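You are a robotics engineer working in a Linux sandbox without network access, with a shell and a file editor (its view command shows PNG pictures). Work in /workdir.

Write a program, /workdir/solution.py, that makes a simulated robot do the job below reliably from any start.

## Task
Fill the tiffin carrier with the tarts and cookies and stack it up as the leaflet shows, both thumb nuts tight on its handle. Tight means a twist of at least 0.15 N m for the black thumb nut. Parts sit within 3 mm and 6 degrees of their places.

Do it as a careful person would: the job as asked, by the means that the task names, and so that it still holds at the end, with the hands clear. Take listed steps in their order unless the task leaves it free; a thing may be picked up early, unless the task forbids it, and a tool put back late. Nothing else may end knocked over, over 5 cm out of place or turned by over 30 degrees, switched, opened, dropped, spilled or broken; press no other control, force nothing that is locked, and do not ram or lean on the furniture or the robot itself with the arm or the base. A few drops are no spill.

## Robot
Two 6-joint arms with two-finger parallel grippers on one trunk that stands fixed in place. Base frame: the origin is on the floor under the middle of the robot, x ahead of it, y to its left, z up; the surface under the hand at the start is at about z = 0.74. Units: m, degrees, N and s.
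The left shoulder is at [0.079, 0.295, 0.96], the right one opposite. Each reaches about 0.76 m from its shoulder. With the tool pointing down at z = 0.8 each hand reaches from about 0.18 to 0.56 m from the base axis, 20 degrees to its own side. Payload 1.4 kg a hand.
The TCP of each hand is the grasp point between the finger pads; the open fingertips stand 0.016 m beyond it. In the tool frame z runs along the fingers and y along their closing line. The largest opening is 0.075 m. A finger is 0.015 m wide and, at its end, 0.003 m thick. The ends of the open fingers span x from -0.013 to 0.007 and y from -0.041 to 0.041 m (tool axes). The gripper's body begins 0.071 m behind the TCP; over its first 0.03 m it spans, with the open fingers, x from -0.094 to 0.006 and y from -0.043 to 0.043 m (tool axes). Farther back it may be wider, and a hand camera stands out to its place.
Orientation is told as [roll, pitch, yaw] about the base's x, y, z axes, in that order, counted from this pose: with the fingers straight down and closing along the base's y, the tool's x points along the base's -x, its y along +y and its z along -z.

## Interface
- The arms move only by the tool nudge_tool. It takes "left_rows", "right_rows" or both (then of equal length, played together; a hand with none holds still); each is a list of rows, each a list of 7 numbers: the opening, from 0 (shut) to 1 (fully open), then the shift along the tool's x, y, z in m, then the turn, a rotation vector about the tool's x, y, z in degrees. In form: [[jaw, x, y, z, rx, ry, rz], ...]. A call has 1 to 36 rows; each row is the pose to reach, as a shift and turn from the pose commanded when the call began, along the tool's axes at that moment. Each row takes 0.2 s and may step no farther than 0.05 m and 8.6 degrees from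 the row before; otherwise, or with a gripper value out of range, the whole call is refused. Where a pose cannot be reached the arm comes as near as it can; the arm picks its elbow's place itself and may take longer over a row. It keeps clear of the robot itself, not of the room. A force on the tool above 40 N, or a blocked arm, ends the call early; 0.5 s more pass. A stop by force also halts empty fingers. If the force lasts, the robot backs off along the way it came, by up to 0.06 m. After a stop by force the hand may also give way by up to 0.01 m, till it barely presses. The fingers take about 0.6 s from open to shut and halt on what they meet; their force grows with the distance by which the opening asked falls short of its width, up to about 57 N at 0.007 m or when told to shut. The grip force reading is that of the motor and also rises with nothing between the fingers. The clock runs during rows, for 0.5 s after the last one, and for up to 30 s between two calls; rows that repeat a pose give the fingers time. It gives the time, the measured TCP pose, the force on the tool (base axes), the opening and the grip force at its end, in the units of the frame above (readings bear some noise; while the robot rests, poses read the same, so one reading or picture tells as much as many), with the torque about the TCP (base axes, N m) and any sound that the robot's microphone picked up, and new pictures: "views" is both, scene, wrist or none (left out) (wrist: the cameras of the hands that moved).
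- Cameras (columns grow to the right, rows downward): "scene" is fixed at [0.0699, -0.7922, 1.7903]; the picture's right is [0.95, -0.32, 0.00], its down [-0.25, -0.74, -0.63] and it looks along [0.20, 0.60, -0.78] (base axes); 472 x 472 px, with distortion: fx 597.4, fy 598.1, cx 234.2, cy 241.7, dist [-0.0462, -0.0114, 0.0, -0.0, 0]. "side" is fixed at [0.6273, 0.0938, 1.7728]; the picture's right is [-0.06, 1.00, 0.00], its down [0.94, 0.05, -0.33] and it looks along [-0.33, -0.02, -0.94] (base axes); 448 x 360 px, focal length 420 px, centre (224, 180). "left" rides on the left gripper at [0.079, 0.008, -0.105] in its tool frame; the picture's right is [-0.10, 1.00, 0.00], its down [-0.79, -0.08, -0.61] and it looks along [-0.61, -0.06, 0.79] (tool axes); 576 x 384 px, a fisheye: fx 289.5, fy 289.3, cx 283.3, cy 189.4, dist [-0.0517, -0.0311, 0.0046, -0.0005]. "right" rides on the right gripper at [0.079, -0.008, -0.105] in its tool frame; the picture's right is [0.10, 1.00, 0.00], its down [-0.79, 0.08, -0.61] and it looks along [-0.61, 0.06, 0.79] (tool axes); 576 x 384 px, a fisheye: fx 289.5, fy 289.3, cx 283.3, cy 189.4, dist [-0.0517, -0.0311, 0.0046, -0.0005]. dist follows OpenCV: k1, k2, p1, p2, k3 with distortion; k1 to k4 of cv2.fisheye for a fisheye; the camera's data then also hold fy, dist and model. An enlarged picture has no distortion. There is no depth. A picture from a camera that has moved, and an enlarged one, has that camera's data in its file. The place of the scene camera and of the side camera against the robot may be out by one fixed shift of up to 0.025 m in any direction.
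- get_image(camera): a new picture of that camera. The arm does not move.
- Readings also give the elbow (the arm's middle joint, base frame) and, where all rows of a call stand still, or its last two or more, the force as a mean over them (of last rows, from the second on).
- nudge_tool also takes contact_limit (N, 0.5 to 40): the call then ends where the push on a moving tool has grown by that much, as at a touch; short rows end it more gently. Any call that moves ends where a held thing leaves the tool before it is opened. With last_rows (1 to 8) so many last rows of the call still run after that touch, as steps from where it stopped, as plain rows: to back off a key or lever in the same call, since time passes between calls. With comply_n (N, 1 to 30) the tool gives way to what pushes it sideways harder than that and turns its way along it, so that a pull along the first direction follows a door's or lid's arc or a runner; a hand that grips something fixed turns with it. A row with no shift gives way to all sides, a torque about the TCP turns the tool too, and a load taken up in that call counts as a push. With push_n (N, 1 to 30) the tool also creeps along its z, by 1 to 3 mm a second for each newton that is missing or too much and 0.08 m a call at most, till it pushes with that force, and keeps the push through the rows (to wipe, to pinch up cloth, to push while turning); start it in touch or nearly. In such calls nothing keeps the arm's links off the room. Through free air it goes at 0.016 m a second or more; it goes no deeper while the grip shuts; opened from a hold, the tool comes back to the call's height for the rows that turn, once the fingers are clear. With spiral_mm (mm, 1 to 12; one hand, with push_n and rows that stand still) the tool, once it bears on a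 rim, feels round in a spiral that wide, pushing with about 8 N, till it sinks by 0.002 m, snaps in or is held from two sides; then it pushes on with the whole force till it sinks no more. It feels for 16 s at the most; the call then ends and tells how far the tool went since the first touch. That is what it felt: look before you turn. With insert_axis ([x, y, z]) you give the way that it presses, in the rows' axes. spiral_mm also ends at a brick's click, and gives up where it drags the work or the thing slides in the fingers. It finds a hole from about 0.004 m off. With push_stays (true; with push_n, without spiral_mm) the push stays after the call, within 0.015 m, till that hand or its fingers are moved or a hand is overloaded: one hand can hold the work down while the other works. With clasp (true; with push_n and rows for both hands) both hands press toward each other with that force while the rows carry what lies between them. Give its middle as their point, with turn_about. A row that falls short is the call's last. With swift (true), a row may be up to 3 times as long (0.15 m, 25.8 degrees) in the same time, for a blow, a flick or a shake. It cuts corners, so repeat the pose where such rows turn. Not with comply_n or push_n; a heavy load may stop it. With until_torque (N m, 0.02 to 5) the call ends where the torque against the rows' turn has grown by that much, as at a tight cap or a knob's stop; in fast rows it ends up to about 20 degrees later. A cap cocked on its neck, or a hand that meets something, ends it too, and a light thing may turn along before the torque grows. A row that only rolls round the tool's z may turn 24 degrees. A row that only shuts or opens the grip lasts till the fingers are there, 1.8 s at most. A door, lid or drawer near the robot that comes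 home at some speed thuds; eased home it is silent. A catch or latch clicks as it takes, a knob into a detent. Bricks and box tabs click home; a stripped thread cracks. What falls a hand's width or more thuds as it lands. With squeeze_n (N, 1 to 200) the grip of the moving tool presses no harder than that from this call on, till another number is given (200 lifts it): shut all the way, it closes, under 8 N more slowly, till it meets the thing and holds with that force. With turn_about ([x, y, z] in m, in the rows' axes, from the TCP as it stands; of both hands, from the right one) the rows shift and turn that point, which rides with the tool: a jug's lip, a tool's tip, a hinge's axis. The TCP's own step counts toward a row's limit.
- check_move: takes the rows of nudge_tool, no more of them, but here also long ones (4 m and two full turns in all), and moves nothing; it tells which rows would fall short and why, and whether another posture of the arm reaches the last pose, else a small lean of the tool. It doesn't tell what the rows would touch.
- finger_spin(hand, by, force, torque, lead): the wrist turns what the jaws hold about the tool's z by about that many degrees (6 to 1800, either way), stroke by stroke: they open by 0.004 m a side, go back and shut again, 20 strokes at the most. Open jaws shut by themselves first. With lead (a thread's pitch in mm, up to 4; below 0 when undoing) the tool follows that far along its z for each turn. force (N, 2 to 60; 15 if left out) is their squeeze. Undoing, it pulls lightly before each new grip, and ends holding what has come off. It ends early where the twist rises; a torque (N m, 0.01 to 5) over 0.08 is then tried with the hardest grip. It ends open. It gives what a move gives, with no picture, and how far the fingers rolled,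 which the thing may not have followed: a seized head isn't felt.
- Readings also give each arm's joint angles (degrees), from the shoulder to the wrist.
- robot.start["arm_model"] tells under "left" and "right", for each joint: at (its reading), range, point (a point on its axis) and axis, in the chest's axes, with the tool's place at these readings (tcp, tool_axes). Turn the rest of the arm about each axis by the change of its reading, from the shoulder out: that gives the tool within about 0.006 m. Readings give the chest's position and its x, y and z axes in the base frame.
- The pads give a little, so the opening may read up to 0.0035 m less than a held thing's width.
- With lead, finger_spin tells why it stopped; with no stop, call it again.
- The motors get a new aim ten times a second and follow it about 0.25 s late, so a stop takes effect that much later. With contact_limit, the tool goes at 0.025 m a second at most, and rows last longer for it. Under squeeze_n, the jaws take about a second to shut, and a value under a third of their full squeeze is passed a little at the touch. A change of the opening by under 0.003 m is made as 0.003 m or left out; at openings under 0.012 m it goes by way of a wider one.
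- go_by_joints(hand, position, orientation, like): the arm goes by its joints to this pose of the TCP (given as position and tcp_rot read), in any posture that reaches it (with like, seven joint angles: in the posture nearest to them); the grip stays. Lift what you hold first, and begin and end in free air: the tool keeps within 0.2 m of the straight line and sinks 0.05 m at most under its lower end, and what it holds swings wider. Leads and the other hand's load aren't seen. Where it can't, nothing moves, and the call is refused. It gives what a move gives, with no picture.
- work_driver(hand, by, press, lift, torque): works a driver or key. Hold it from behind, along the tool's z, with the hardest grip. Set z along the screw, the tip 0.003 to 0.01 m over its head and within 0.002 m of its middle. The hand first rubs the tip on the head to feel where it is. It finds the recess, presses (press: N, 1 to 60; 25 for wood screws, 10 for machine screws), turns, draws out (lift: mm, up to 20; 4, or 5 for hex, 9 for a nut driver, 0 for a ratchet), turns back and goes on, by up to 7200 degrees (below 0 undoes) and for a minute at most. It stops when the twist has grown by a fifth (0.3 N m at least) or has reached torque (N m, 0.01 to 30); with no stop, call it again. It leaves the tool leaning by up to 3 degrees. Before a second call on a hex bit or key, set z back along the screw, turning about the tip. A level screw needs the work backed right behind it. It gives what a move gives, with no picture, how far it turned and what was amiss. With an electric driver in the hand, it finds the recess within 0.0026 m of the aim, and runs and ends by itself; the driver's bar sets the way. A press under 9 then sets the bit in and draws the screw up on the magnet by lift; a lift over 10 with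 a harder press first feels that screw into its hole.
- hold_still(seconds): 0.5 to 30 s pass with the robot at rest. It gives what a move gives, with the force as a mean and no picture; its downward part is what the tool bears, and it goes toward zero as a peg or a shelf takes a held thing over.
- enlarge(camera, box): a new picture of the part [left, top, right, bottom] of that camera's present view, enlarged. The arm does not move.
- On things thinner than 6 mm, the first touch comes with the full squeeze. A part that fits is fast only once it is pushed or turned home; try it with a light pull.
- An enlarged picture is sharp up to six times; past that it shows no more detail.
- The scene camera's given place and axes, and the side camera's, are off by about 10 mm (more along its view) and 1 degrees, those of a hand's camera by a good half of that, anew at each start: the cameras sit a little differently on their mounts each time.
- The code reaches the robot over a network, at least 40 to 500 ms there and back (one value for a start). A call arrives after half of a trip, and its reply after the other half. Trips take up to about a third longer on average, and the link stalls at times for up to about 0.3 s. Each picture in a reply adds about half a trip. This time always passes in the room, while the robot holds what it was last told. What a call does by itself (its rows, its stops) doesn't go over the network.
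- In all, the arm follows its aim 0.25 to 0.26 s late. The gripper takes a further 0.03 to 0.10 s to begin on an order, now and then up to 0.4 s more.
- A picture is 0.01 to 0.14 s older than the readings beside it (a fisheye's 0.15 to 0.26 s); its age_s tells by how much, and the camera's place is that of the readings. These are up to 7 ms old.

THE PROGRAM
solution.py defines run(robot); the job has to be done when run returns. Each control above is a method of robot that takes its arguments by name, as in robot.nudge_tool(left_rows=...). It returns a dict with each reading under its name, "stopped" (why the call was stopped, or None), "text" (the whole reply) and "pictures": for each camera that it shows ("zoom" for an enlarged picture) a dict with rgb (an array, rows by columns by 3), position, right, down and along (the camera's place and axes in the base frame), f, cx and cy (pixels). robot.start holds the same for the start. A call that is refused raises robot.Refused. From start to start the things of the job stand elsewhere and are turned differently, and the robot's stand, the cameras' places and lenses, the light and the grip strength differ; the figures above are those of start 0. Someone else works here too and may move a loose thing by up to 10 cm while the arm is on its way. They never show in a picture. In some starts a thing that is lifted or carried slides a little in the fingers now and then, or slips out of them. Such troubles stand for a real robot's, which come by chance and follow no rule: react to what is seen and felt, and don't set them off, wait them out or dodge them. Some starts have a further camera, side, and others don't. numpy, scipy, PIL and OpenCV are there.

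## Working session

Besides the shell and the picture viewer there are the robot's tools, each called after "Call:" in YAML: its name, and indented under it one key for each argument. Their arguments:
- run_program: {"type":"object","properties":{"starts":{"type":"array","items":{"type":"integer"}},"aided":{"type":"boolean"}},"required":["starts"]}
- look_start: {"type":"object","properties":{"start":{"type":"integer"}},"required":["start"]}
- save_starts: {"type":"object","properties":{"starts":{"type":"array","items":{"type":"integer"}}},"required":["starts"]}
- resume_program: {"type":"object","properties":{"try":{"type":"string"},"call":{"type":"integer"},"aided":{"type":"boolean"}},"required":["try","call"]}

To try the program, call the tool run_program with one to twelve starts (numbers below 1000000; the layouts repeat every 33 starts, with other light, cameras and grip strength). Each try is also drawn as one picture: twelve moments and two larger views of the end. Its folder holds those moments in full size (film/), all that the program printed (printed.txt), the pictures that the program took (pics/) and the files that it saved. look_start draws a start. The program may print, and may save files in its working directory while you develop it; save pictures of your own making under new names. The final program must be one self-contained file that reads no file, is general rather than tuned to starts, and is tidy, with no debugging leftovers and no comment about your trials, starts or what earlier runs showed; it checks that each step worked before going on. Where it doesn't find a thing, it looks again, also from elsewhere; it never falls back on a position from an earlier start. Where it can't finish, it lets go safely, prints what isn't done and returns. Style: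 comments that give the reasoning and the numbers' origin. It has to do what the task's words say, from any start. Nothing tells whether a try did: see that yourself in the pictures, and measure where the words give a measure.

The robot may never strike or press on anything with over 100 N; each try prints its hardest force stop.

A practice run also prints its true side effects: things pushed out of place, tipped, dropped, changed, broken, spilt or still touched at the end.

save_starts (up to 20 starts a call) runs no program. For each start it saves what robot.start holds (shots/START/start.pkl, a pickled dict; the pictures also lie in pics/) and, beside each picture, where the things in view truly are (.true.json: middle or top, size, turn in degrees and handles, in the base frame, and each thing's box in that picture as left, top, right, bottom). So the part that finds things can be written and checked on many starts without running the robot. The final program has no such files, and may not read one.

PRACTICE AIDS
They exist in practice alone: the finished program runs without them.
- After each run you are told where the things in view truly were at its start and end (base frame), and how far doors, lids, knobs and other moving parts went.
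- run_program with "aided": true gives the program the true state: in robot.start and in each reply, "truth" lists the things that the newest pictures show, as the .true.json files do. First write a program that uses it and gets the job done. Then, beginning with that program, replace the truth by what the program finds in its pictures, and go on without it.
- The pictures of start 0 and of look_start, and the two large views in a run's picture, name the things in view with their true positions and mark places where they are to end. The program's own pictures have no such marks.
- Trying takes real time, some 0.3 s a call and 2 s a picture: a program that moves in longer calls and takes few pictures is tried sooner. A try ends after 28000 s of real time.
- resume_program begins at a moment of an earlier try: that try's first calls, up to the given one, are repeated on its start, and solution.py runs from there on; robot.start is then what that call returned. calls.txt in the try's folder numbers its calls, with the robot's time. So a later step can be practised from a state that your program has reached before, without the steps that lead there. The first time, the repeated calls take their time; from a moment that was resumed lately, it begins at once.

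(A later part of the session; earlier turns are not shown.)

```bash
cd /workdir && cat src/f_find.py
```

```text
# ---------------------------------------------------------------------------------------------
# Finding the parts. Nearly all of them are upright drums, so each picture is laid on a grid over
# the table and searched for their outlines: the far half of the top rim and the near half of the foot.
# ---------------------------------------------------------------------------------------------
CELL = 2 * MM
GRID_X, GRID_Y = np.arange(0.10, 0.86, CELL), np.arange(-0.56, 0.66, CELL)  # a little more than the hands reach
GROUND = grid(GRID_X, GRID_Y).reshape(len(GRID_X), len(GRID_Y), 2)
# Radius, and the heights of the foot and of the rim (mm). A pastry may stand on the table or on the board.
DRUMS = {"tier": [(55, 30, 30)], "disc": [(56, 2, 6)], "small": [(14, 2, 14), (14, 10, 22), (11.6, 6, 16)],
         "eye": [(9, 2, 6)]}


def ground(height):
    return np.dstack([GROUND, np.full(GROUND.shape[:2], TABLE + height)])


def cell_of(points):
    cells = np.round((np.asarray(points)[..., :2] - GROUND[0, 0]) / CELL).astype(int)
    return tuple(np.moveaxis(np.clip(cells, 0, np.array(GROUND.shape[:2]) - 1), -1, 0))


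def sees_well(view, points):
    """Shown, and from no more than 55 degrees off the vertical."""
    return view.shows(points) & (unit(view.eye - points)[..., 2] > 0.57)


# Log colour as redness, blueness (both against green) and brightness.
TINT = np.array([[1, 0, 1 / 3], [-1, -1, 1 / 3], [0, 1, 1 / 3]], np.float32)

# The parts' tints against the table, as measured in the hands' pictures.
TINTS = {"green": (-0.21, -0.18, -0.3), "yellow": (0.11, -0.39, -0.2), "pink": (0.28, 0.04, -0.1), "lid": (-0.28, 0.33, -0.1),
         "pineapple": (0.28, -0.66, -0.3), "chocolate": (0.18, -0.09, -0.7), "cashew": (0.33, -0.42, -0.3), "nut": (0.01, 0.01, -0.9)}
TIERS, PASTRIES = ("green", "yellow", "pink"), ("pineapple", "chocolate", "cashew")


def find_table_tint(arm, views):
    """Colours are judged against the bare table, which fills most of the middle of the room's picture."""
    points = ground(0)[::5, ::5].reshape(-1, 3)
    points = points[(abs(points[:, :2] - [0.5, 0.05]) < [0.2, 0.3]).all(1)]
    tints = np.concatenate([v.sample(v.log, v.project(points))[sees_well(v, points)] for v in views if v.arm is arm]) @ TINT
    usual = norm(tints[:, :2] - np.median(tints[:, :2], 0)) < 0.1
    arm.table_tint = np.median(tints[usual], 0)


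def tint_at(view, points):
    return view.sample(view.log, view.project(points)) @ TINT - view.arm.table_tint


def tint_of(views, points):
    """The middling tint of these points in the views that show them, or None."""
    tints = np.concatenate([tint_at(v, points)[sees_well(v, points)] for v in views])
    return np.median(tints, 0) if len(tints) >= len(points) / 3 else None


def ring(xy, radius, height, count=24):
    a = np.arange(count) * 2 * np.pi / count
    return np.c_[xy[0] + radius * np.cos(a), xy[1] + radius * np.sin(a), np.full(count, TABLE + height)]


def ground_edges(view, height):
    """For 8 directions across an edge, how clearly each cell lies on one at this height; and where that is seen."""
    points = ground(height)
    pixels, seen = view.project(points), sees_well(view, points)
    per_x, per_y = (d[seen] for d in np.gradient(pixels, axis=(0, 1)))
    column, row = np.round(pixels[seen]).astype(int).T
    maps, edges = view.edge_map(1.0), np.zeros((8, *seen.shape), np.float32)
    for k in range(8):
        tangent = per_y * math.cos(k * np.pi / 8) - per_x * math.sin(k * np.pi / 8)
        edges[k][seen] = maps[np.round(np.arctan2(tangent[:, 0], -tangent[:, 1]) * 8 / np.pi).astype(int) % 8, row, column]
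    return edges, seen.astype(np.float32)


def drum_scores(view, families):
    """For each family of drums and each cell: how much of such an outline shows there, and how much could."""
    levels = {z: ground_edges(view, z * MM) for z in {z for drums in families.values() for drum in drums for z in drum[1:]}}
    scores = {}
    for family, drums in families.items():
        found = []
        for radius, foot, rim in drums:
            count = 16 if radius < 20 else 48
            total = seen = 0
            for a in np.arange(count) * 2 * np.pi / count:
                out = np.array([math.cos(a), math.sin(a)])
                far, k = (GROUND - view.eye[:2]) @ out > 0, round(a * 8 / np.pi) % 8
                slide = tuple(np.round(-out * radius * MM / CELL).astype(int))
                total += np.where(far, np.roll(levels[rim][0][k], slide, (0, 1)), np.roll(levels[foot][0][k], slide, (0, 1))) / count
                seen += np.roll(levels[rim][1], slide, (0, 1)) / count
            found.append(total)
        scores[family] = np.max(found, 0), seen
    return scores


def joint_scores(views, families):
    each = [drum_scores(view, families) for view in views]
    return {f: sum(s[f][0] * s[f][1] for s in each) / (sum(s[f][1] ** 2 for s in each) + 0.2) for f in families}


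def peaks(score, apart, least):
    """The places and heights of a map's summits, the highest first."""
    score, found = score.copy(), []
    while score.max() > least and len(found) < 60:
        i, j = np.unravel_index(score.argmax(), score.shape)
        found.append((GROUND[i, j], score[i, j]))
        cv2.circle(score, (int(j), int(i)), round(apart / CELL), 0, -1)
    return found


def coloured_parts(views, scores, least):
    """Where the tiers and the lid are: for each, the best outline of its size that has its hue all round."""
    found = {}
    for family, names, radius, height in (("tier", TIERS, 54.5, 22), ("disc", ["lid"], 42, 4)):
        for xy, _ in peaks(scores[family], 60 * MM, least):
            points = ring(xy, radius * MM, height * MM)
            tints = np.concatenate([tint_at(v, points)[sees_well(v, points), :2] for v in views])
            for name in names:
                alike = (unit(tints) @ unit(np.array(TINTS[name][:2])) > 0.95) & (norm(tints) > 0.1)
                if alike.sum() > 0.5 * max(len(tints), len(points)):
                    found.setdefault(name, xy)
    return found


# How far the joints' readings (degrees) and the tool's place are off as a rule; the wrist is the worst.
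ERROR_SPREAD = np.array([1.0, 1.0, 1.0, 3.5, 2.5, 2.5, 4 * MM, 4 * MM, 4 * MM])


def camera_motion(view):
    """How the camera moves (six numbers) with each of its arm's nine errors, these in units of their spread."""
    arm, errors, columns = view.arm, view.arm.errors, []
    for change in np.diag(ERROR_SPREAD) / 100:
        arm.set_errors(errors + change)
        columns.append(gap(view.T, arm.pose_at(view.angles) @ arm.mount) * 100)
    arm.set_errors(errors)
    return np.array(columns).T


def set_errors(arms, views, errors):
    for arm, own in zip(arms, errors.reshape(-1, 9)):
        arm.set_errors(own * ERROR_SPREAD)
    for view in views:
        view.T = view.arm.pose_at(view.angles) @ view.arm.mount


def landmarks(view):
    """Rows of pixel, height and kind for the drums that this one view shows beyond doubt."""
    scores = {family: total / np.maximum(seen, 0.85) for family, (total, seen) in drum_scores(view, DRUMS).items()}
    rows = []
    for name, xy in coloured_parts([view], scores, 0.42).items():
        rows.append((*xy, TABLE + (4 if name == "lid" else 30) * MM, 1 + list(TINTS).index(name)))
        scores["small"][norm(GROUND - xy) < 85 * MM] = 0
    rows += [(*xy, TABLE + 11 * MM, 0) for xy, _ in peaks(scores["small"], 24 * MM, 0.6)]
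    rows = np.array(rows).reshape(-1, 4)
    return np.c_[view.project(rows[:, :3]), rows[:, 2:]]


def align_views(arms, views):
    """Find the arms' errors as those with which all views put the landmarks in the same places."""
    for arm in arms:
        find_table_tint(arm, views)
    marks = [landmarks(view) for view in views]
    owner = np.concatenate([np.full(len(m), k) for k, m in enumerate(marks)])
    kind = np.concatenate(marks)[:, 3]
    pairs = (owner[:, None] != owner) & (kind[:, None] == kind)
    side = np.array([arms.index(views[k].arm) for k in owner])

    def places():
        points, motions = [], []
        for view, m in zip(views, marks):
            P, way, motion = view.on_level(m[:, :2], m[:, 2:3]), view.rays(m[:, :2]), camera_motion(view).T
            d = motion[:, :3] + np.cross(np.radians(motion[:, 3:]), (P - view.eye)[:, None])
            d = d[..., :2] - d[..., 2:] * (way[:, :2] / way[:, 2:])[:, None]  # back along the ray to its level
            points.append(P[:, :2])
            motions.append(np.kron(np.eye(2)[arms.index(view.arm)], d.transpose(0, 2, 1)))
        return np.concatenate(points), np.concatenate(motions)

    def anneal(P, J, base, errors, allowed, widths):
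        """Near landmarks are taken for the same one, ever more strictly, and drawn together."""
        for width in widths:
            now = P + J @ (errors - base)
            near = np.exp(-0.5 * (norm(now[:, None] - now) / width) ** 2) * allowed
            i, j = np.nonzero(near > 0.02)
            weight = np.sqrt(near[i, j] / (near.sum(1)[i] + 1))[:, None] / (0.5 * width + MM)
            A, b = ((J[i] - J[j]) * weight[..., None]).reshape(-1, 18), ((now[j] - now[i]) * weight).ravel()
            errors = errors + np.linalg.solve(A.T @ A + np.eye(18), A.T @ b - errors)
        return near.sum() - errors @ errors / 2, errors

    errors, (P, J) = np.zeros(18), places()
    for k in range(2):
        starts = [errors + np.kron(np.eye(2)[k], [0, 0, 0, a, b, 0, 0, 0, 0]) for a in span(1.5, 0.75) for b in span(1.5, 1.5)]
        own = pairs & (side[:, None] == k) & (side == k)
        errors[9 * k:9 * k + 9] = max((anneal(P, J, 0, e, own, np.geomspace(18, 5, 10) * MM) for e in starts),
                                      key=lambda found: found[0])[1][9 * k:9 * k + 9]
    for widths in (np.geomspace(14, 5, 10), np.full(5, 4.0)):
        set_errors(arms, views, errors)
        errors = anneal(*places(), errors, errors, pairs, widths * MM)[1]
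    set_errors(arms, views, errors)


def adjust(arms, views, things):
    """Refine the arms' errors and the things' places together, on all the edges in all the views."""
    rest = 18 + 6 * len(things)
    outlines = [(n, k, outline) for n, thing in enumerate(things) for view, outline in thing.outlines(good_views(thing, views))
                for k in [views.index(view)]]
    # Tall parts stand level on the table. A pastry may be on the board or lean on it. Each view has a little play of its own.
    loose = [[50 * MM, 50 * MM, *((5 * MM, 5, 5) if t.kind == "pastry" else (0.1 * MM, 0.05, 0.05)), 20] for t in things]
    spread = np.r_[np.ones(18), np.ravel(loose), np.tile([0.7 * MM] * 3 + [0.15] * 3, len(views))]
    x = np.zeros(len(spread))
    x[:18] = np.concatenate([arm.errors / ERROR_SPREAD for arm in arms])
    first = [thing.T for thing in things]
    for reach in (4, 4, 3, 3, 2.5, 2, 2, 1.5):
        H, g = np.diag(1 / spread ** 2), -x / spread ** 2
        motions = [camera_motion(view) for view in views]
        for n, k, outline in outlines:
            thing, view = things[n], views[k]
            A, b, _ = edge_equations(view, thing.T, outline, pos(thing.T), reach * MM)
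            lever = np.cross(np.eye(3), pos(thing.T) - view.eye).T * math.radians(1)
            own = -np.c_[A[:, :3], A[:, 3:] + A[:, :3] @ lever]  # the camera's move is the thing's, reversed
            A = np.c_[own @ motions[k], A, own]
            columns = np.r_[9 * arms.index(view.arm) + np.arange(9), 18 + 6 * n + np.arange(6), rest + 6 * k + np.arange(6)]
            H[np.ix_(columns, columns)] += A.T @ A / 4
            g[columns] += A.T @ b / 4
        x += np.linalg.solve(H, g)
        set_errors(arms, views, x[:18])
        for view, d in zip(views, x[rest:].reshape(-1, 6)):
            view.T = nudged(view.T, d)
        for thing, T, d in zip(things, first, x[18:rest].reshape(-1, 6)):
            thing.T = nudged(T, d)


def good_views(thing, views, most=14):
    corners = thing.corners()
    shown = [(sees_well(v, corners).mean() / norm(v.eye - thing.middle), v) for v in views if sees_well(v, corners).mean() > 0.4]
    return [v for _, v in sorted(shown, key=lambda s: -s[0])[:most]]


def standing(name, kind, xy, views, yaws=range(0, 180, 15), shape=None):
    """The part that stands on the table near xy, turned the way that suits its edges best, and its score."""
    steps = grid(span(4 * MM, 2 * MM), span(4 * MM, 2 * MM), [0], [0], [0], span(7.5, 2.5))
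    best = Thing(name, kind, flat([*xy, TABLE]), shape), 0.0
    for yaw in yaws:
        thing = Thing(name, kind, flat([*xy, TABLE], yaw), shape)
        for d, score in search(thing.T, thing.outlines(good_views(thing, views, 4)), pos(thing.T), steps, 1.2 * MM, keep=1):
            if score > best[1]:
                best = thing.at(nudged(thing.T, d)), score
    return best


def share(views, height, test):
    """For each cell, the share of the views in which its tint at this height passes the test."""
    points = ground(height)
    seen = np.array([sees_well(v, points) for v in views])
    return (np.array([test(tint_at(v, points)) for v in views]) & seen).sum(0) / np.maximum(seen.sum(0), 1).astype(np.float32)


def disc(radius):
    return cv2.getStructuringElement(cv2.MORPH_ELLIPSE, (2 * round(radius / CELL) + 1,) * 2)


def is_grey(tint):
    """The bare table, in light or shade, and steel."""
    return (norm(tint[..., :2]) < 0.09) & (tint[..., 2] > -0.55)


def is_wood(tint):
    return (tint[..., 0] > 0.12) & (tint[..., 1] < -0.6 * tint[..., 0]) & (tint[..., 1] > -2 * tint[..., 0])


def find_handles(views, eye_scores, free):
    """The handle has two eyes 132 mm apart and, between them and 50 mm up, a grip of brown wood."""
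    brown = share(views, 50 * MM, lambda tint: tint[..., 0] > 0.1)
    brown = cv2.blur(cv2.morphologyEx(brown, cv2.MORPH_TOPHAT, disc(20 * MM)), (5, 5))  # wide stretches of wood drop out
    eye_scores = cv2.dilate(eye_scores, disc(CELL))
    yaws = np.arange(0, 180, 3)
    slides = np.round(np.c_[np.cos(np.radians(yaws)), np.sin(np.radians(yaws))] * ROD_X / CELL).astype(int)
    pairs = np.array([np.roll(eye_scores, d, (0, 1)) * np.roll(eye_scores, -d, (0, 1)) for d in slides])
    return [standing("handle", "handle", xy, views, [yaws[pairs.argmax(0)[cell_of(xy)]]])
            for xy, _ in peaks(np.sqrt(pairs.max(0)) * brown * free, 20 * MM, 0.1)[:12]]


def top_tint(views, xy):
    return tint_of(views, np.r_[ring(xy, 9 * MM, 14 * MM), ring(xy, 4 * MM, 14 * MM, 8)])


def footprint(things, grow):
    mask = np.zeros(GROUND.shape[:2], np.uint8)
    for thing in things:
        cv2.fillConvexPoly(mask, cv2.convexHull(np.stack(cell_of(thing.balls())[::-1], -1).astype(np.int32)), 1)
    return cv2.dilate(mask, disc(grow)) > 0


def find_things(views, wanted, known=()):
    """The parts that these aligned views show on the table: the wanted large ones, and all small ones."""
    scores = joint_scores(views, DRUMS)
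    for family in scores:
        scores[family][footprint(known, 3 * MM)] = 0
    things = [standing(name, "lid" if name == "lid" else "tier", xy, views)[0]
              for name, xy in coloured_parts(views, scores, 0.3).items() if name in wanted]
    # The true base and handle score about 0.48, their best look-alikes about 0.3.
    if "base" in wanted:
        steel = cv2.blur(share(views, BASE_HEIGHT, is_grey), (30, 30)) > 0.8
        places = peaks(scores["disc"] * steel * ~footprint(things, 0), 50 * MM, 0.2)[:6]
        things += best_of([standing("base", "base", xy, views) for xy, _ in places], 0.36)
    if "handle" in wanted:
        things += best_of(find_handles(views, scores["eye"], ~footprint([*things, *known], 0)), 0.36)
    # A small part stands by itself on the table or the board, unlike a print on a carton or a label.
    floor = share(views, 0, lambda tint: is_grey(tint) | is_wood(tint))
    solid = np.concatenate([t.balls() for t in (*things, *known)] + [np.zeros((1, 4))])
    for xy, score in peaks(scores["small"], 22 * MM, 0.48):
        tint = top_tint(views, xy)
        alone = floor[cell_of(ring(xy, 26 * MM, 0))].mean() > 0.5 and (norm(solid[:, :2] - xy) - solid[:, 3]).min() > 8 * MM
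        if tint is not None and alone and not is_grey(tint):
            misfit, name = min((norm((tint - TINTS[n]) * [1, 1, 0.25]), n) for n in (*PASTRIES, "nut"))
            things.append(Thing(name, "nut" if name == "nut" else "pastry", flat([*xy, TABLE + (0 if name == "nut" else 3 * MM)])))
            things[-1].doubt = misfit + max(0.65 - score, 0)
    return things


def find_again(carrier, top, views):
    """The carrier, stacked up to top, at its last place or as far from it as a person would move it."""
    near = norm(GROUND - pos(carrier.T)[:2]) < 0.15
    score = joint_scores(views, {"carrier": [(56, 2, round(top / MM))]})["carrier"] * near
    places = [pos(carrier.T)[:2]] + [xy for xy, _ in peaks(score, 30 * MM, 0.2)[:3]]
    return best_of([standing("base", "base", xy, views, shape=carrier.shape) for xy in places], 0.3)


def best_of(scored, least):
    return [thing for thing, score in sorted(scored, key=lambda s: -s[1])[:1] if score > least]


def columns(mask, height, ball):
    """Balls over the top and the sides of a prism with this footprint."""
    step = round(1.5 * ball / CELL)
    inner = cv2.erode(mask.astype(np.uint8), disc(ball))
    side = GROUND[(inner > cv2.erode(inner, disc(CELL)))][::2]
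    rows = [np.c_[xy, np.full((len(xy), 2), [TABLE + z, ball])]
            for xy, z in [(GROUND[::step, ::step][inner[::step, ::step] > 0], height - ball)]
            + [(side, z) for z in np.arange(height - ball, 0, -1.5 * ball)]]
    return np.concatenate(rows)


def find_clutter(views, things):
    """Balls that fill the board and whatever else stands about, and the cells where the table is bare."""
    own = footprint(things, 12 * MM)
    wood = cv2.morphologyEx((share(views, BOARD_HEIGHT, is_wood) > 0.5).astype(np.uint8), cv2.MORPH_OPEN, disc(25 * MM))
    pieces, labels = cv2.connectedComponents(wood)
    board = np.zeros_like(wood)
    for label in range(1, pieces):
        cells = np.argwhere(labels == label)
        if norm(GROUND[tuple(cells.T)].mean(0) - np.mean([pos(t.T)[:2] for t in things if t.kind == "pastry"], 0)) < 0.2:
            cv2.fillConvexPoly(board, cv2.boxPoints(cv2.minAreaRect(cells[:, ::-1].astype(np.float32))).round().astype(np.int32), 1)
    # The dark label printer, 70 mm high with a white label on it, is the only tall thing among the parts.
    open_table = ~footprint(things, 30 * MM) & (GROUND[..., 0] > 0.27)  # nearer, the views may show the robot's dark stand

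    def dark(tint):
        mask = (tint[..., 2] < -0.55) & (tint[..., 0] < 0.03) & open_table
        return cv2.morphologyEx(mask.astype(np.uint8), cv2.MORPH_CLOSE, disc(45 * MM)) > 0

    tall = cv2.morphologyEx(((share(views, 40 * MM, dark) > 0.7) & ~own).astype(np.uint8), cv2.MORPH_OPEN, disc(25 * MM))
    # Between the parts' own places there is surely table, and neither its edge nor the leaflet.
    between = np.zeros_like(wood)
    cv2.fillConvexPoly(between, cv2.convexHull(np.argwhere(own)[:, ::-1].astype(np.int32)), 1)
    bare = (between > 0) & (board == 0) & (cv2.dilate(tall, disc(20 * MM)) == 0)
    return np.r_[columns(board, BOARD_HEIGHT, 4 * MM), columns(tall, 70 * MM, 6 * MM)], board > 0, bare


def resting(thing, floor):
    """The thing, let down or raised till it touches this floor."""
    balls = thing.balls()
    return thing.at(raised(thing.T, floor - (balls[:, 2] - balls[:, 3]).min()))


# Circles on a small part (radius, z, and the surface's normal there, outward and upward) and each
# kind's hue on them: its underside, its wall, the rim of its top and the middle of its top.
PATCHES = (7, 0, 0, -1), (13.9, 7, 1, -0.14), (11, 19, 0.4, 1), (1.5, 20.3, 0, 1)
HUES = {"pineapple": ((0.15, -0.9), (0.15, -0.9), (0.24, -0.64), (0.55, -0.81)), "chocolate": ((0.27, -0.11),) * 4,
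        "cashew": ((0.85, -0.03), (0.85, -0.03), (0.36, -0.49), (0.36, -0.49)), "nut": ((0.0, 0.0),) * 4}


def icing_misfit(thing, view, out):
    """A chocolate tart is one brown all over, but for a white ring of 9.3 mm radius on its top."""
    facing = thing.T[:3, 2] @ unit(view.eye - thing.middle)
    points = apply(thing.T, (np.arange(7, 12, 0.5)[:, None, None] * out + 19.6 * UP * (facing > 0)) * MM)
    light, shown = tint_at(view, points)[..., 2], view.shows(points).all(0)
    if abs(facing) < 0.25 or not shown.any():
        return 0.2
    return abs((light.max(0) - np.median(light) > 0.6)[shown].mean() - (facing > 0))


def likeness(thing, view):
    """How unlike its best name the thing's colours are (0 is a match, 0.5 another colour), and that name."""
    a = np.arange(32) * np.pi / 16
    out, misfits = np.c_[np.cos(a), np.sin(a), 0 * a], {name: [] for name in HUES if (name == "nut") == (thing.kind == "nut")}
    scale = thing.shape.high / SHAPES["pastry"].high
    for k, (radius, z, outward, upward) in enumerate(PATCHES):
        points, normals = apply(thing.T, (radius * out + z * UP) * scale * MM), unit(outward * out + upward * UP) @ thing.T[:3, :3].T
        hues = tint_at(view, points)[view.shows(points) & (dot(normals, unit(view.eye - points)) > 0.3), :2]
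        for name in misfits if len(hues) > 3 else ():
            misfits[name].append(norm(np.median(hues, 0) - HUES[name][k]) / (norm(HUES[name][k]) + 0.3))
    misfit, name = min((np.mean(found or 1.0), name) for name, found in misfits.items())
    return misfit + (0.4 * icing_misfit(thing, view, out) if name == "chocolate" else 0), name


def examine(thing, view, others=()):
    """How a small part near thing's place lies: upright, leaning, on its side or upside down.

    Gives the part as seen, a score (0.6 for a true part, under 0.3 for anything else) and its lead over any other way up.
    """
    tries, middle = [], thing.middle
    steps = steps_around(view, middle, 15 * MM, 5 * MM, 1.25 * MM)
    for tilt, ways in ((0, 1), (26, 8), (82, 16), (155, 6), (180, 1)):
        for yaw in np.arange(ways) * 360 / ways:
            guess = thing.at(flat(middle, yaw) @ turn(y=tilt) @ shift(*-thing.shape.middle))
            for d, score in search(guess.T, guess.outlines([view], others), middle, steps, 0.7 * MM, keep=1):
                guess = guess.at(nudged(guess.T, d))
                tries.append((score + (tilt in (0, 180)) - 0.3 * likeness(guess, view)[0], guess))
    fits = []
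    for _, guess in sorted(tries, key=lambda t: -t[0])[:9]:
        guess.T, support = fit(guess, [view], [4 * MM] * 3 + [8] * 3, others)
        misfit, guess.name = likeness(guess, view)
        fits.append((support - 0.6 * misfit, guess))
    score, best = max(fits, key=lambda f: f[0])
    return best, score, score - max([s for s, other in fits if other.T[:3, 2] @ best.T[:3, 2] < 0.8], default=0.0)
```

```bash
cd /workdir && cat src/i_hand.py src/j_job.py
```

```text
# ---------------------------------------------------------------------------------------------
# Picking up and setting down, each step checked by eye.
# ---------------------------------------------------------------------------------------------
SEEN = 0.35  # true fits have edges under 0.5 to 0.9 of their outline, false ones under less than 0.3


def refit(thing, view, spread, steps, others=()):
    """Fit the thing to the view (spread in mm and degrees); it stays as it was if the view doesn't bear it out."""
    T, support = fit(thing, [view], np.multiply(spread, [MM, MM, MM, 1, 1, 1]), others, steps)
    if support > SEEN:
        thing.T = T
    return support > SEEN


def squashed(arm):
    """The pastry in the hand: it is as narrow as the opening along the closing line, and else keeps its shape."""
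    pastry, way = arm.load, arm.held[1, :3]
    squash = np.eye(4)
    squash[:3, :3] -= max(1 - arm.width / arm.grasp.width, 0) * np.outer(way, way)
    return Thing(pastry.name, pastry.kind, pastry.T, Shape(Placed(pastry.shape.solids[0], squash)))


class Handler(Planner):
    def refit_standing(self, thing, view, others=None):
        """Refit a part that stands where it was last seen; from another posture it seems up to 8 mm off, in height too."""
        others = others or self.neighbours(thing)
        if not thing.small:
            thing.T = levelled(thing.T) if lean(thing.T) < 4 else thing.T
            return refit(thing, view, [5, 5, 4, 0.7, 0.7, 3], steps_around(view, thing.middle, 9 * MM, 9 * MM, MM, 4.5), others)
        steps = steps_around(view, thing.middle, 12 * MM, 6 * MM, MM)
        if lean(thing.T) > 9:
            return refit(thing, view, [4, 4, 4, 3, 3, 3], steps, others)
        thing.T = levelled(thing.T)
        if self.in_carrier(thing):  # there the carrier, in the same picture, tells the floor's height
            thing.T[2, 3] = self.floor_under(thing)
            return refit(thing, view, [5, 5, 0.3, 0.5, 0.5, 0.5], grid(span(9 * MM, MM), span(9 * MM, MM), [0], [0], [0], [0]), others)
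        return refit(thing, view, [4, 4, 4, 1, 1, 1], steps, others)

    def look_at_carrier(self, arm, thing):
        """A view of a thing with the carrier's parts at about its height; the carrier is refitted to it."""
        points = self.carrier.balls()[:, :3]
        below = np.maximum(thing.middle[2] - points[:, 2], points[:, 2] - thing.middle[2] + 0.01)
        view = arm.look(np.r_[thing.corners(8 * MM), points[below < max(below.min() + 0.02, 0.045)]])
        if not self.refit_standing(self.carrier, view):
            raise Lost("the carrier is not at its place")
        return view

    def look_at_part(self, arm, thing):
        """Refit a standing part to a new picture, and tell whether it is there."""
        inside = thing.small and self.in_carrier(thing)
        return self.refit_standing(thing, self.look_at_carrier(arm, thing) if inside else arm.look(thing.corners(10 * MM)))

    def inspect(self, arm, thing):
        """Find out what a small part is and how it lies, if need be from further sides; forget it if there is none."""
        found, viewpoints = [], self.viewpoints(thing.middle)
        while arm:
            view = arm.look(thing.corners(14 * MM))
            found.append(examine(thing, view, self.neighbours(thing)))
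            seen, score, lead = max(found, key=lambda f: f[1] + min(f[2], 0.15))
            if score > 0.5 and lead > 0.08 or len(found) == (3 if score > 0.25 else 2):
                break
            last = arm.T[:3, 1]
            arm, pose = next((found for found in viewpoints if found[1][:3, 1] @ last < 0.8), (None, None))
            if arm:
                self.go(arm, pose, OPEN)
        if score > 0.3:
            thing.name, thing.T, thing.examined, thing.doubt = seen.name, seen.T, True, 0.0
            return
        self.loose.remove(thing)
        self.mirages.append(thing.middle[:2])
        if thing.doubt < SURE:
            raise Lost("the %s is not at its place" % thing.name)

    def pick(self, thing, move):
        """Take the thing up. Gives False, with nothing touched, if a look calls for a new plan."""
        arm, grasp = move.arm, move.grasp
        thing.T = move.start
        self.go(arm, raised(thing.T @ grasp.T, HOVER), self.opening_for(thing, grasp))
        if not thing.examined:
            self.inspect(arm, thing)
            return False
        for height in (CLOSE, 0.0):
            if not self.look_at_part(arm, thing):
                arm.follow([raised(arm.T, HOVER - CLOSE)])
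                if not thing.small:
                    raise Lost("the %s is not at its place" % thing.name)
                thing.examined = False
                return False
            goal = raised(thing.T @ grasp.T, height)
            if not arm.follow([goal], pace=0.01, rest=0, shake=True):
                raise Failed("the hand met something over the %s" % thing.name)
            arm.settle(goal, within=2.5 * MM if height else 1.4 * MM)
        if thing.small:
            self.look_at_part(arm, thing)  # its size tells best how far off it is, and a grip spoils that
        arm.grip(0, rows=4, squeeze_n=SQUEEZE.get(thing.kind, 200))
        # The pads give by up to 3.5 mm and a pastry by as much again.
        if not -(9 if thing.kind == "pastry" else 4) * MM < arm.width - grasp.width < 3 * MM:
            arm.grip(grasp.opening)
            raise Failed("the fingers did not close on the %s" % thing.name)
        if thing.kind == "pastry":
            # Left to squeeze, the fingers close 3 mm more whenever it shifts in them. So small a change they leave out.
            arm.opening = arm.width + 0.7 * MM
        arm.load, arm.held, arm.grasp, low = thing, inv(arm.T) @ thing.T, grasp, arm.T
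        arm.follow([raised(low, HOVER)], pace=0.012)
        if not self.refit_load(arm, arm.look(thing.corners(8 * MM))):
            arm.follow([low], pace=0.01)
            self.let_go(arm)
            raise Lost("the %s did not come up with the hand" % thing.name)
        return True

    def refit_load(self, arm, view, reach=6 * MM):
        """Find the part in the hand, where it may have slid."""
        thing = arm.load
        seen = squashed(arm) if thing.kind == "pastry" else thing.at(thing.T)
        spin = {"pastry": 6, "nut": 0.5}.get(thing.kind, 3)
        steps = steps_around(view, thing.middle, reach, 6 * MM, MM, 0 if thing.small else 3)
        if not refit(seen, view, [3, 3, 3, spin, spin, spin], steps, self.neighbours(thing)):
            return False
        if thing.small:  # its tilt is seen too roughly to steer by, and so is a pastry's distance
            way = unit(seen.middle - view.eye)
            middle = view.eye + way * norm(thing.middle - view.eye) if thing.kind == "pastry" else seen.middle
            seen.T = shift(*(middle - thing.middle)) @ thing.T
        thing.T, arm.held = seen.T, inv(arm.T) @ seen.T
        return True

    def let_go(self, arm):
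        """Open the fingers no wider than it takes, and rise."""
        arm.load = None
        for more in (0, 3 * MM, 6 * MM):
            arm.grip(arm.grasp.parting + more)
            if arm.width > arm.grasp.parting - 1.5 * MM:
                break
        arm.follow([raised(arm.T, HOVER)], pace=0.01, rest=0, shake=True)

    def put_down(self, arm, place):
        """Set the part in the hand on the table, having seen that the place is still bare."""
        thing = arm.load
        self.go(arm, raised(place, HOVER) @ inv(arm.held))
        view = arm.look(np.r_[thing.corners(8 * MM), thing.at(place).corners(15 * MM)])
        self.refit_load(arm, view)
        points = ground(0)[footprint([thing.at(place)], 6 * MM)]
        for other in self.things():
            points = points[~other.shape.hides(apply(inv(other.T), points), apply(inv(other.T), view.eye))]
        points = points[view.shows(points)]
        # A part that has come there would colour over 200 square mm.
        if len(points) and (norm(tint_at(view, points)[:, :2]) > 0.2).sum() * CELL ** 2 > 200 * MM ** 2:
            self.bare = self.bare & ~footprint([thing.at(place)], 0)
            raise Lost("something lies where the %s was to go" % thing.name)
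        # The hand's height is known to some 5 mm here. A small part had better fall by that than be pressed by it.
        arm.follow([raised(place, 3 * MM * thing.small) @ inv(arm.held)], pace=0.008, rest=2)
        self.let_go(arm)
        thing.T, thing.examined = place, not thing.small

    def choose(self, name):
        """The part of this name to be taken next, or else the small part most likely to have been misnamed."""
        named = [t for t in self.loose if t.name == name]
        if named:
            return min(named, key=lambda t: (not self.in_carrier(t), not t.examined, t.doubt))
        doubtful = [t for t in self.loose if not t.examined and t.doubt > SURE / 2 and name not in LARGE]
        if not doubtful:
            raise Lost("no %s is to be seen" % name)
        return max(doubtful, key=lambda t: t.doubt)

    def fetch(self, name, places, rise):
        """Take up a part of this name so that it can go to one of these places in the carrier; gives the arm and the place."""
        for _ in range(14):
            thing = self.choose(name)
            if self.in_carrier(thing):
                places = sorted(places, key=lambda place: norm(pos(self.carrier.T @ place) - pos(thing.T)))[:1]
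            takes = self.takes(thing, thing.T)
            ends = np.concatenate([self.carrier.T @ place @ SYMMETRIES[thing.kind] for place in places])
            move = direct = self.best_move(thing, takes, ends, rise)
            if not thing.examined and takes:
                move = direct if direct.arm else takes[0]
            elif direct.cost > 12 + 20 * self.in_carrier(thing):  # two easy moves and the trouble of the second cost about that much
                aside = self.move_aside(thing, takes, ends, rise)
                move = aside if aside.cost + 4 < direct.cost else direct
            if not move.arm:
                if thing.doubt < SURE:
                    raise Failed("no hand can bring the %s to its place" % name)
                self.loose.remove(thing)
                continue
            carrier = self.carrier.T
            if self.pick(thing, move):
                if move is direct:
                    return move.arm, inv(carrier) @ move.end
                self.put_down(move.arm, move.end)
        raise Failed("the %s could not be taken" % name)
# ---------------------------------------------------------------------------------------------
# The job.
# ---------------------------------------------------------------------------------------------
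HOLES = {"tier": 21 * MM, "lid": 0.0, "handle": 0.0, "nut": 0.0}  # how high up on a part its holes begin
IN_PLACE = 2.1 * MM  # the task's 3 mm, less the error of a fit


def stack_on(shape, kind, T):
    return Shape(*shape.solids, *[Placed(solid, T) for solid in SHAPES[kind].solids])


class Stacker(Handler):
    def __init__(self, robot):
        super().__init__(robot)
        self.filled = 0  # how many tiers have been seen to be rightly filled
        self.rounds = 0  # how often the open tier has been found wanting

    def look_at_work(self, arm):
        """Find the part in the hand and the carrier in one picture, so that the arm's errors cancel between them."""
        if not self.refit_load(arm, self.look_at_carrier(arm, arm.load)):
            raise Failed("the %s is not to be seen in the hand" % arm.load.name)

    def aim(self, arm, place, height=0.0):
        """The tool pose that brings the part in the hand height over its place in the carrier."""
        return self.carrier.T @ raised(place, height) @ inv(arm.held)

    def misses(self, thing, place):
        """By how much each of the part's holes is off its rod's tip, in the carrier's frame."""
        holes = np.array([[ROD_X * s, 0, HOLES[thing.kind]] for s in ((0,) if thing.small else SIDES)])
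        return apply(inv(self.carrier.T) @ thing.T, holes) - np.c_[apply(place, holes)[:, :2], np.full(len(holes), ROD_TOP)]

    def thread(self, arm, place):
        """Get the part's holes over the tips of the rods."""
        thing = arm.load
        tips = ROD_TOP - HOLES[thing.kind] - place[2, 3]
        self.go(arm, self.aim(arm, place, tips + 8 * MM))
        self.look_at_work(arm)
        for attempt in range(8):
            for _ in range(3):
                arm.settle(self.aim(arm, place, tips + 3 * MM), within=0.6 * MM, tries=2)
                self.look_at_work(arm)
                if norm(self.misses(thing, place)[:, :2]).max() < 0.9 * MM:
                    break
            # Press 7 mm past the tips: friction swallows 2, and the rest would take 6 N. A circling that dies away finds a hole just missed.
            radius = 3 * MM if thing.small else min(attempt, 2) * MM
            start, d = arm.T, gap(thing.T, self.carrier.T @ raised(place, tips - 7 * MM))[:3]
            circles = radius * np.r_[0, 0, 0.6, np.linspace(1, 0.15, 16 if radius else 2), 0]
            arm.play_poses(start, [shift(*d * min(1, (k + 1) / 3)) @ shift(r * math.cos(1.1 * k), r * math.sin(1.1 * k)) @ start
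                                   for k, r in enumerate(circles)])
            self.look_at_work(arm)
            if self.misses(thing, place)[:, 2].max() < -2.2 * MM:
                return
        raise Failed("the %s would not go onto the rods" % thing.name)

    def stack(self, name):
        """Put a tier, the lid or the handle on."""
        arm, place = self.fetch(name, [shift(z=LEVELS[name])], ROD_TOP - HOLES[KINDS[name]] - LEVELS[name] + 0.01)
        thing = arm.load
        self.thread(arm, place)
        for _ in range(4):
            arm.follow([self.aim(arm, place, 2 * MM)], pace=0.006, contact_limit=12)
            self.look_at_work(arm)
            if (inv(self.carrier.T) @ thing.T)[2, 3] < LEVELS[name] + 5 * MM:
                break
        arm.follow([self.aim(arm, place, -1.5 * MM)], pace=0.004)
        self.let_go(arm)
        self.loose.remove(thing)
        self.check_stacked(arm, name)

    def check_stacked(self, arm, name):
        """See that this part lies in its place on the carrier, and count it as part of the carrier."""
        place = shift(z=LEVELS[name])
        thing = Thing(name, KINDS[name], self.carrier.T @ place)
        view = arm.look(np.r_[thing.corners(10 * MM), thing.at(self.carrier.T).corners()])
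        whole = Thing("base", "base", self.carrier.T, stack_on(self.carrier.shape, thing.kind, place))
        refit(whole, view, [4, 4, 4, 0.7, 0.7, 2], steps_around(view, whole.middle, 5 * MM, 6 * MM, MM, 1.5))
        self.carrier.T, thing.T = whole.T, whole.T @ place
        refit(self.carrier, view, [1, 1, 2, 0.3, 0.3, 0.5], None, [thing])
        seen = refit(thing, view, [1, 1, 4, 2, 2, 1], grid([0], [0], span(12 * MM, MM), [0], [0], [0]), [self.carrier])
        d = gap(self.carrier.T @ place, thing.T)
        if not seen or norm(d[:3]) > 3 * MM or norm(d[3:]) > 3:
            raise Failed("the %s does not sit in its place" % thing.name)
        self.stacked.append(name)
        self.carrier.shape, self.filling = whole.shape, []

    def compartments(self):
        return [raised(T, LEVELS[self.stacked[-1]]) for T in COMPARTMENTS]

    def put_in(self, name):
        """Put one pastry into the open tier."""
        free = [T for T in self.compartments() if all(norm(pos(T) - pos(other)) > 0.015 for other in self.filling)]
        arm, place = self.fetch(name, free, 0.04)
        thing = arm.load
        self.go(arm, self.aim(arm, place, 32 * MM))
        self.look_at_work(arm)
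        arm.settle(self.aim(arm, place, 32 * MM), within=1.5 * MM)
        arm.follow([self.aim(arm, place, 4 * MM)], pace=0.008, rest=0, shake=True)
        for _ in range(3):
            self.look_at_work(arm)
            miss = norm(gap(thing.T, self.carrier.T @ place)[:2])
            arm.follow([self.aim(arm, place, 0.5 * MM)], pace=0.004, rest=0, shake=True)
            arm.settle(self.aim(arm, place, 0.5 * MM), within=0.7 * MM, tries=2)
            if miss < 1.5 * MM:
                break
        self.let_go(arm)
        thing.T = self.carrier.T @ place
        if not self.look_at_part(arm, thing):
            raise Lost("the %s is not to be seen in the tier" % name)
        self.filling.append(inv(self.carrier.T) @ thing.T)
        self.loose.remove(thing)

    def review(self):
        """Look into the open tier from above. A pastry that is off its place counts as loose again."""
        places, found, name = self.compartments(), {}, PASTRIES[len(self.stacked) - 1]
        self.loose = [t for t in self.loose if not self.in_carrier(t)]
        tier = Thing("tier", "tier", raised(self.carrier.T, LEVELS[self.stacked[-1]]))
        for _, (arm, pose) in zip(range(3), self.viewpoints(tier.middle)):
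            self.go(arm, pose, OPEN)
            self.look_at_carrier(arm, tier)
            for k, place in enumerate(places):
                upright = Thing(name, "pastry", self.carrier.T @ place)
                view = arm.look(upright.corners(12 * MM))
                seen, score, lead = examine(upright, view, [self.carrier])
                if lead < 0.1:  # from straight above, a chocolate tart looks much the same either way up
                    seen = upright
                if score > max(0.3, found.get(k, (0,))[0]) and self.refit_standing(seen, view, [self.carrier]):
                    found[k] = score, inv(self.carrier.T) @ seen.T
            if sum(score > 0.45 for score, _ in found.values()) >= max(len(self.filling), 1):
                break
        # Each round of setting straight may disturb another pastry, so the bar comes down toward the task's own.
        allowed, self.filling = min(IN_PLACE + 0.25 * MM * self.rounds, 2.8 * MM), []
        for k, (_, T) in found.items():
            if lean(T) < 6 and norm(pos(T) - pos(places[k])) < allowed:
                self.filling.append(T)
            else:
                self.loose.append(Thing(name, "pastry", self.carrier.T @ T))
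                self.loose[-1].examined = True
        self.filled = len(self.stacked) - (len(self.filling) < 4)

    def fill(self, name):
        """A piece of work on the open tier: the next pastry, or the check of all four."""
        if len(self.filling) < 4:
            return self.put_in(name)
        self.review()
        self.rounds = self.rounds + 1 if len(self.filling) < 4 else 0
        if self.rounds > 6:
            raise Failed("the %s pastries do not all sit in their places" % name)
```

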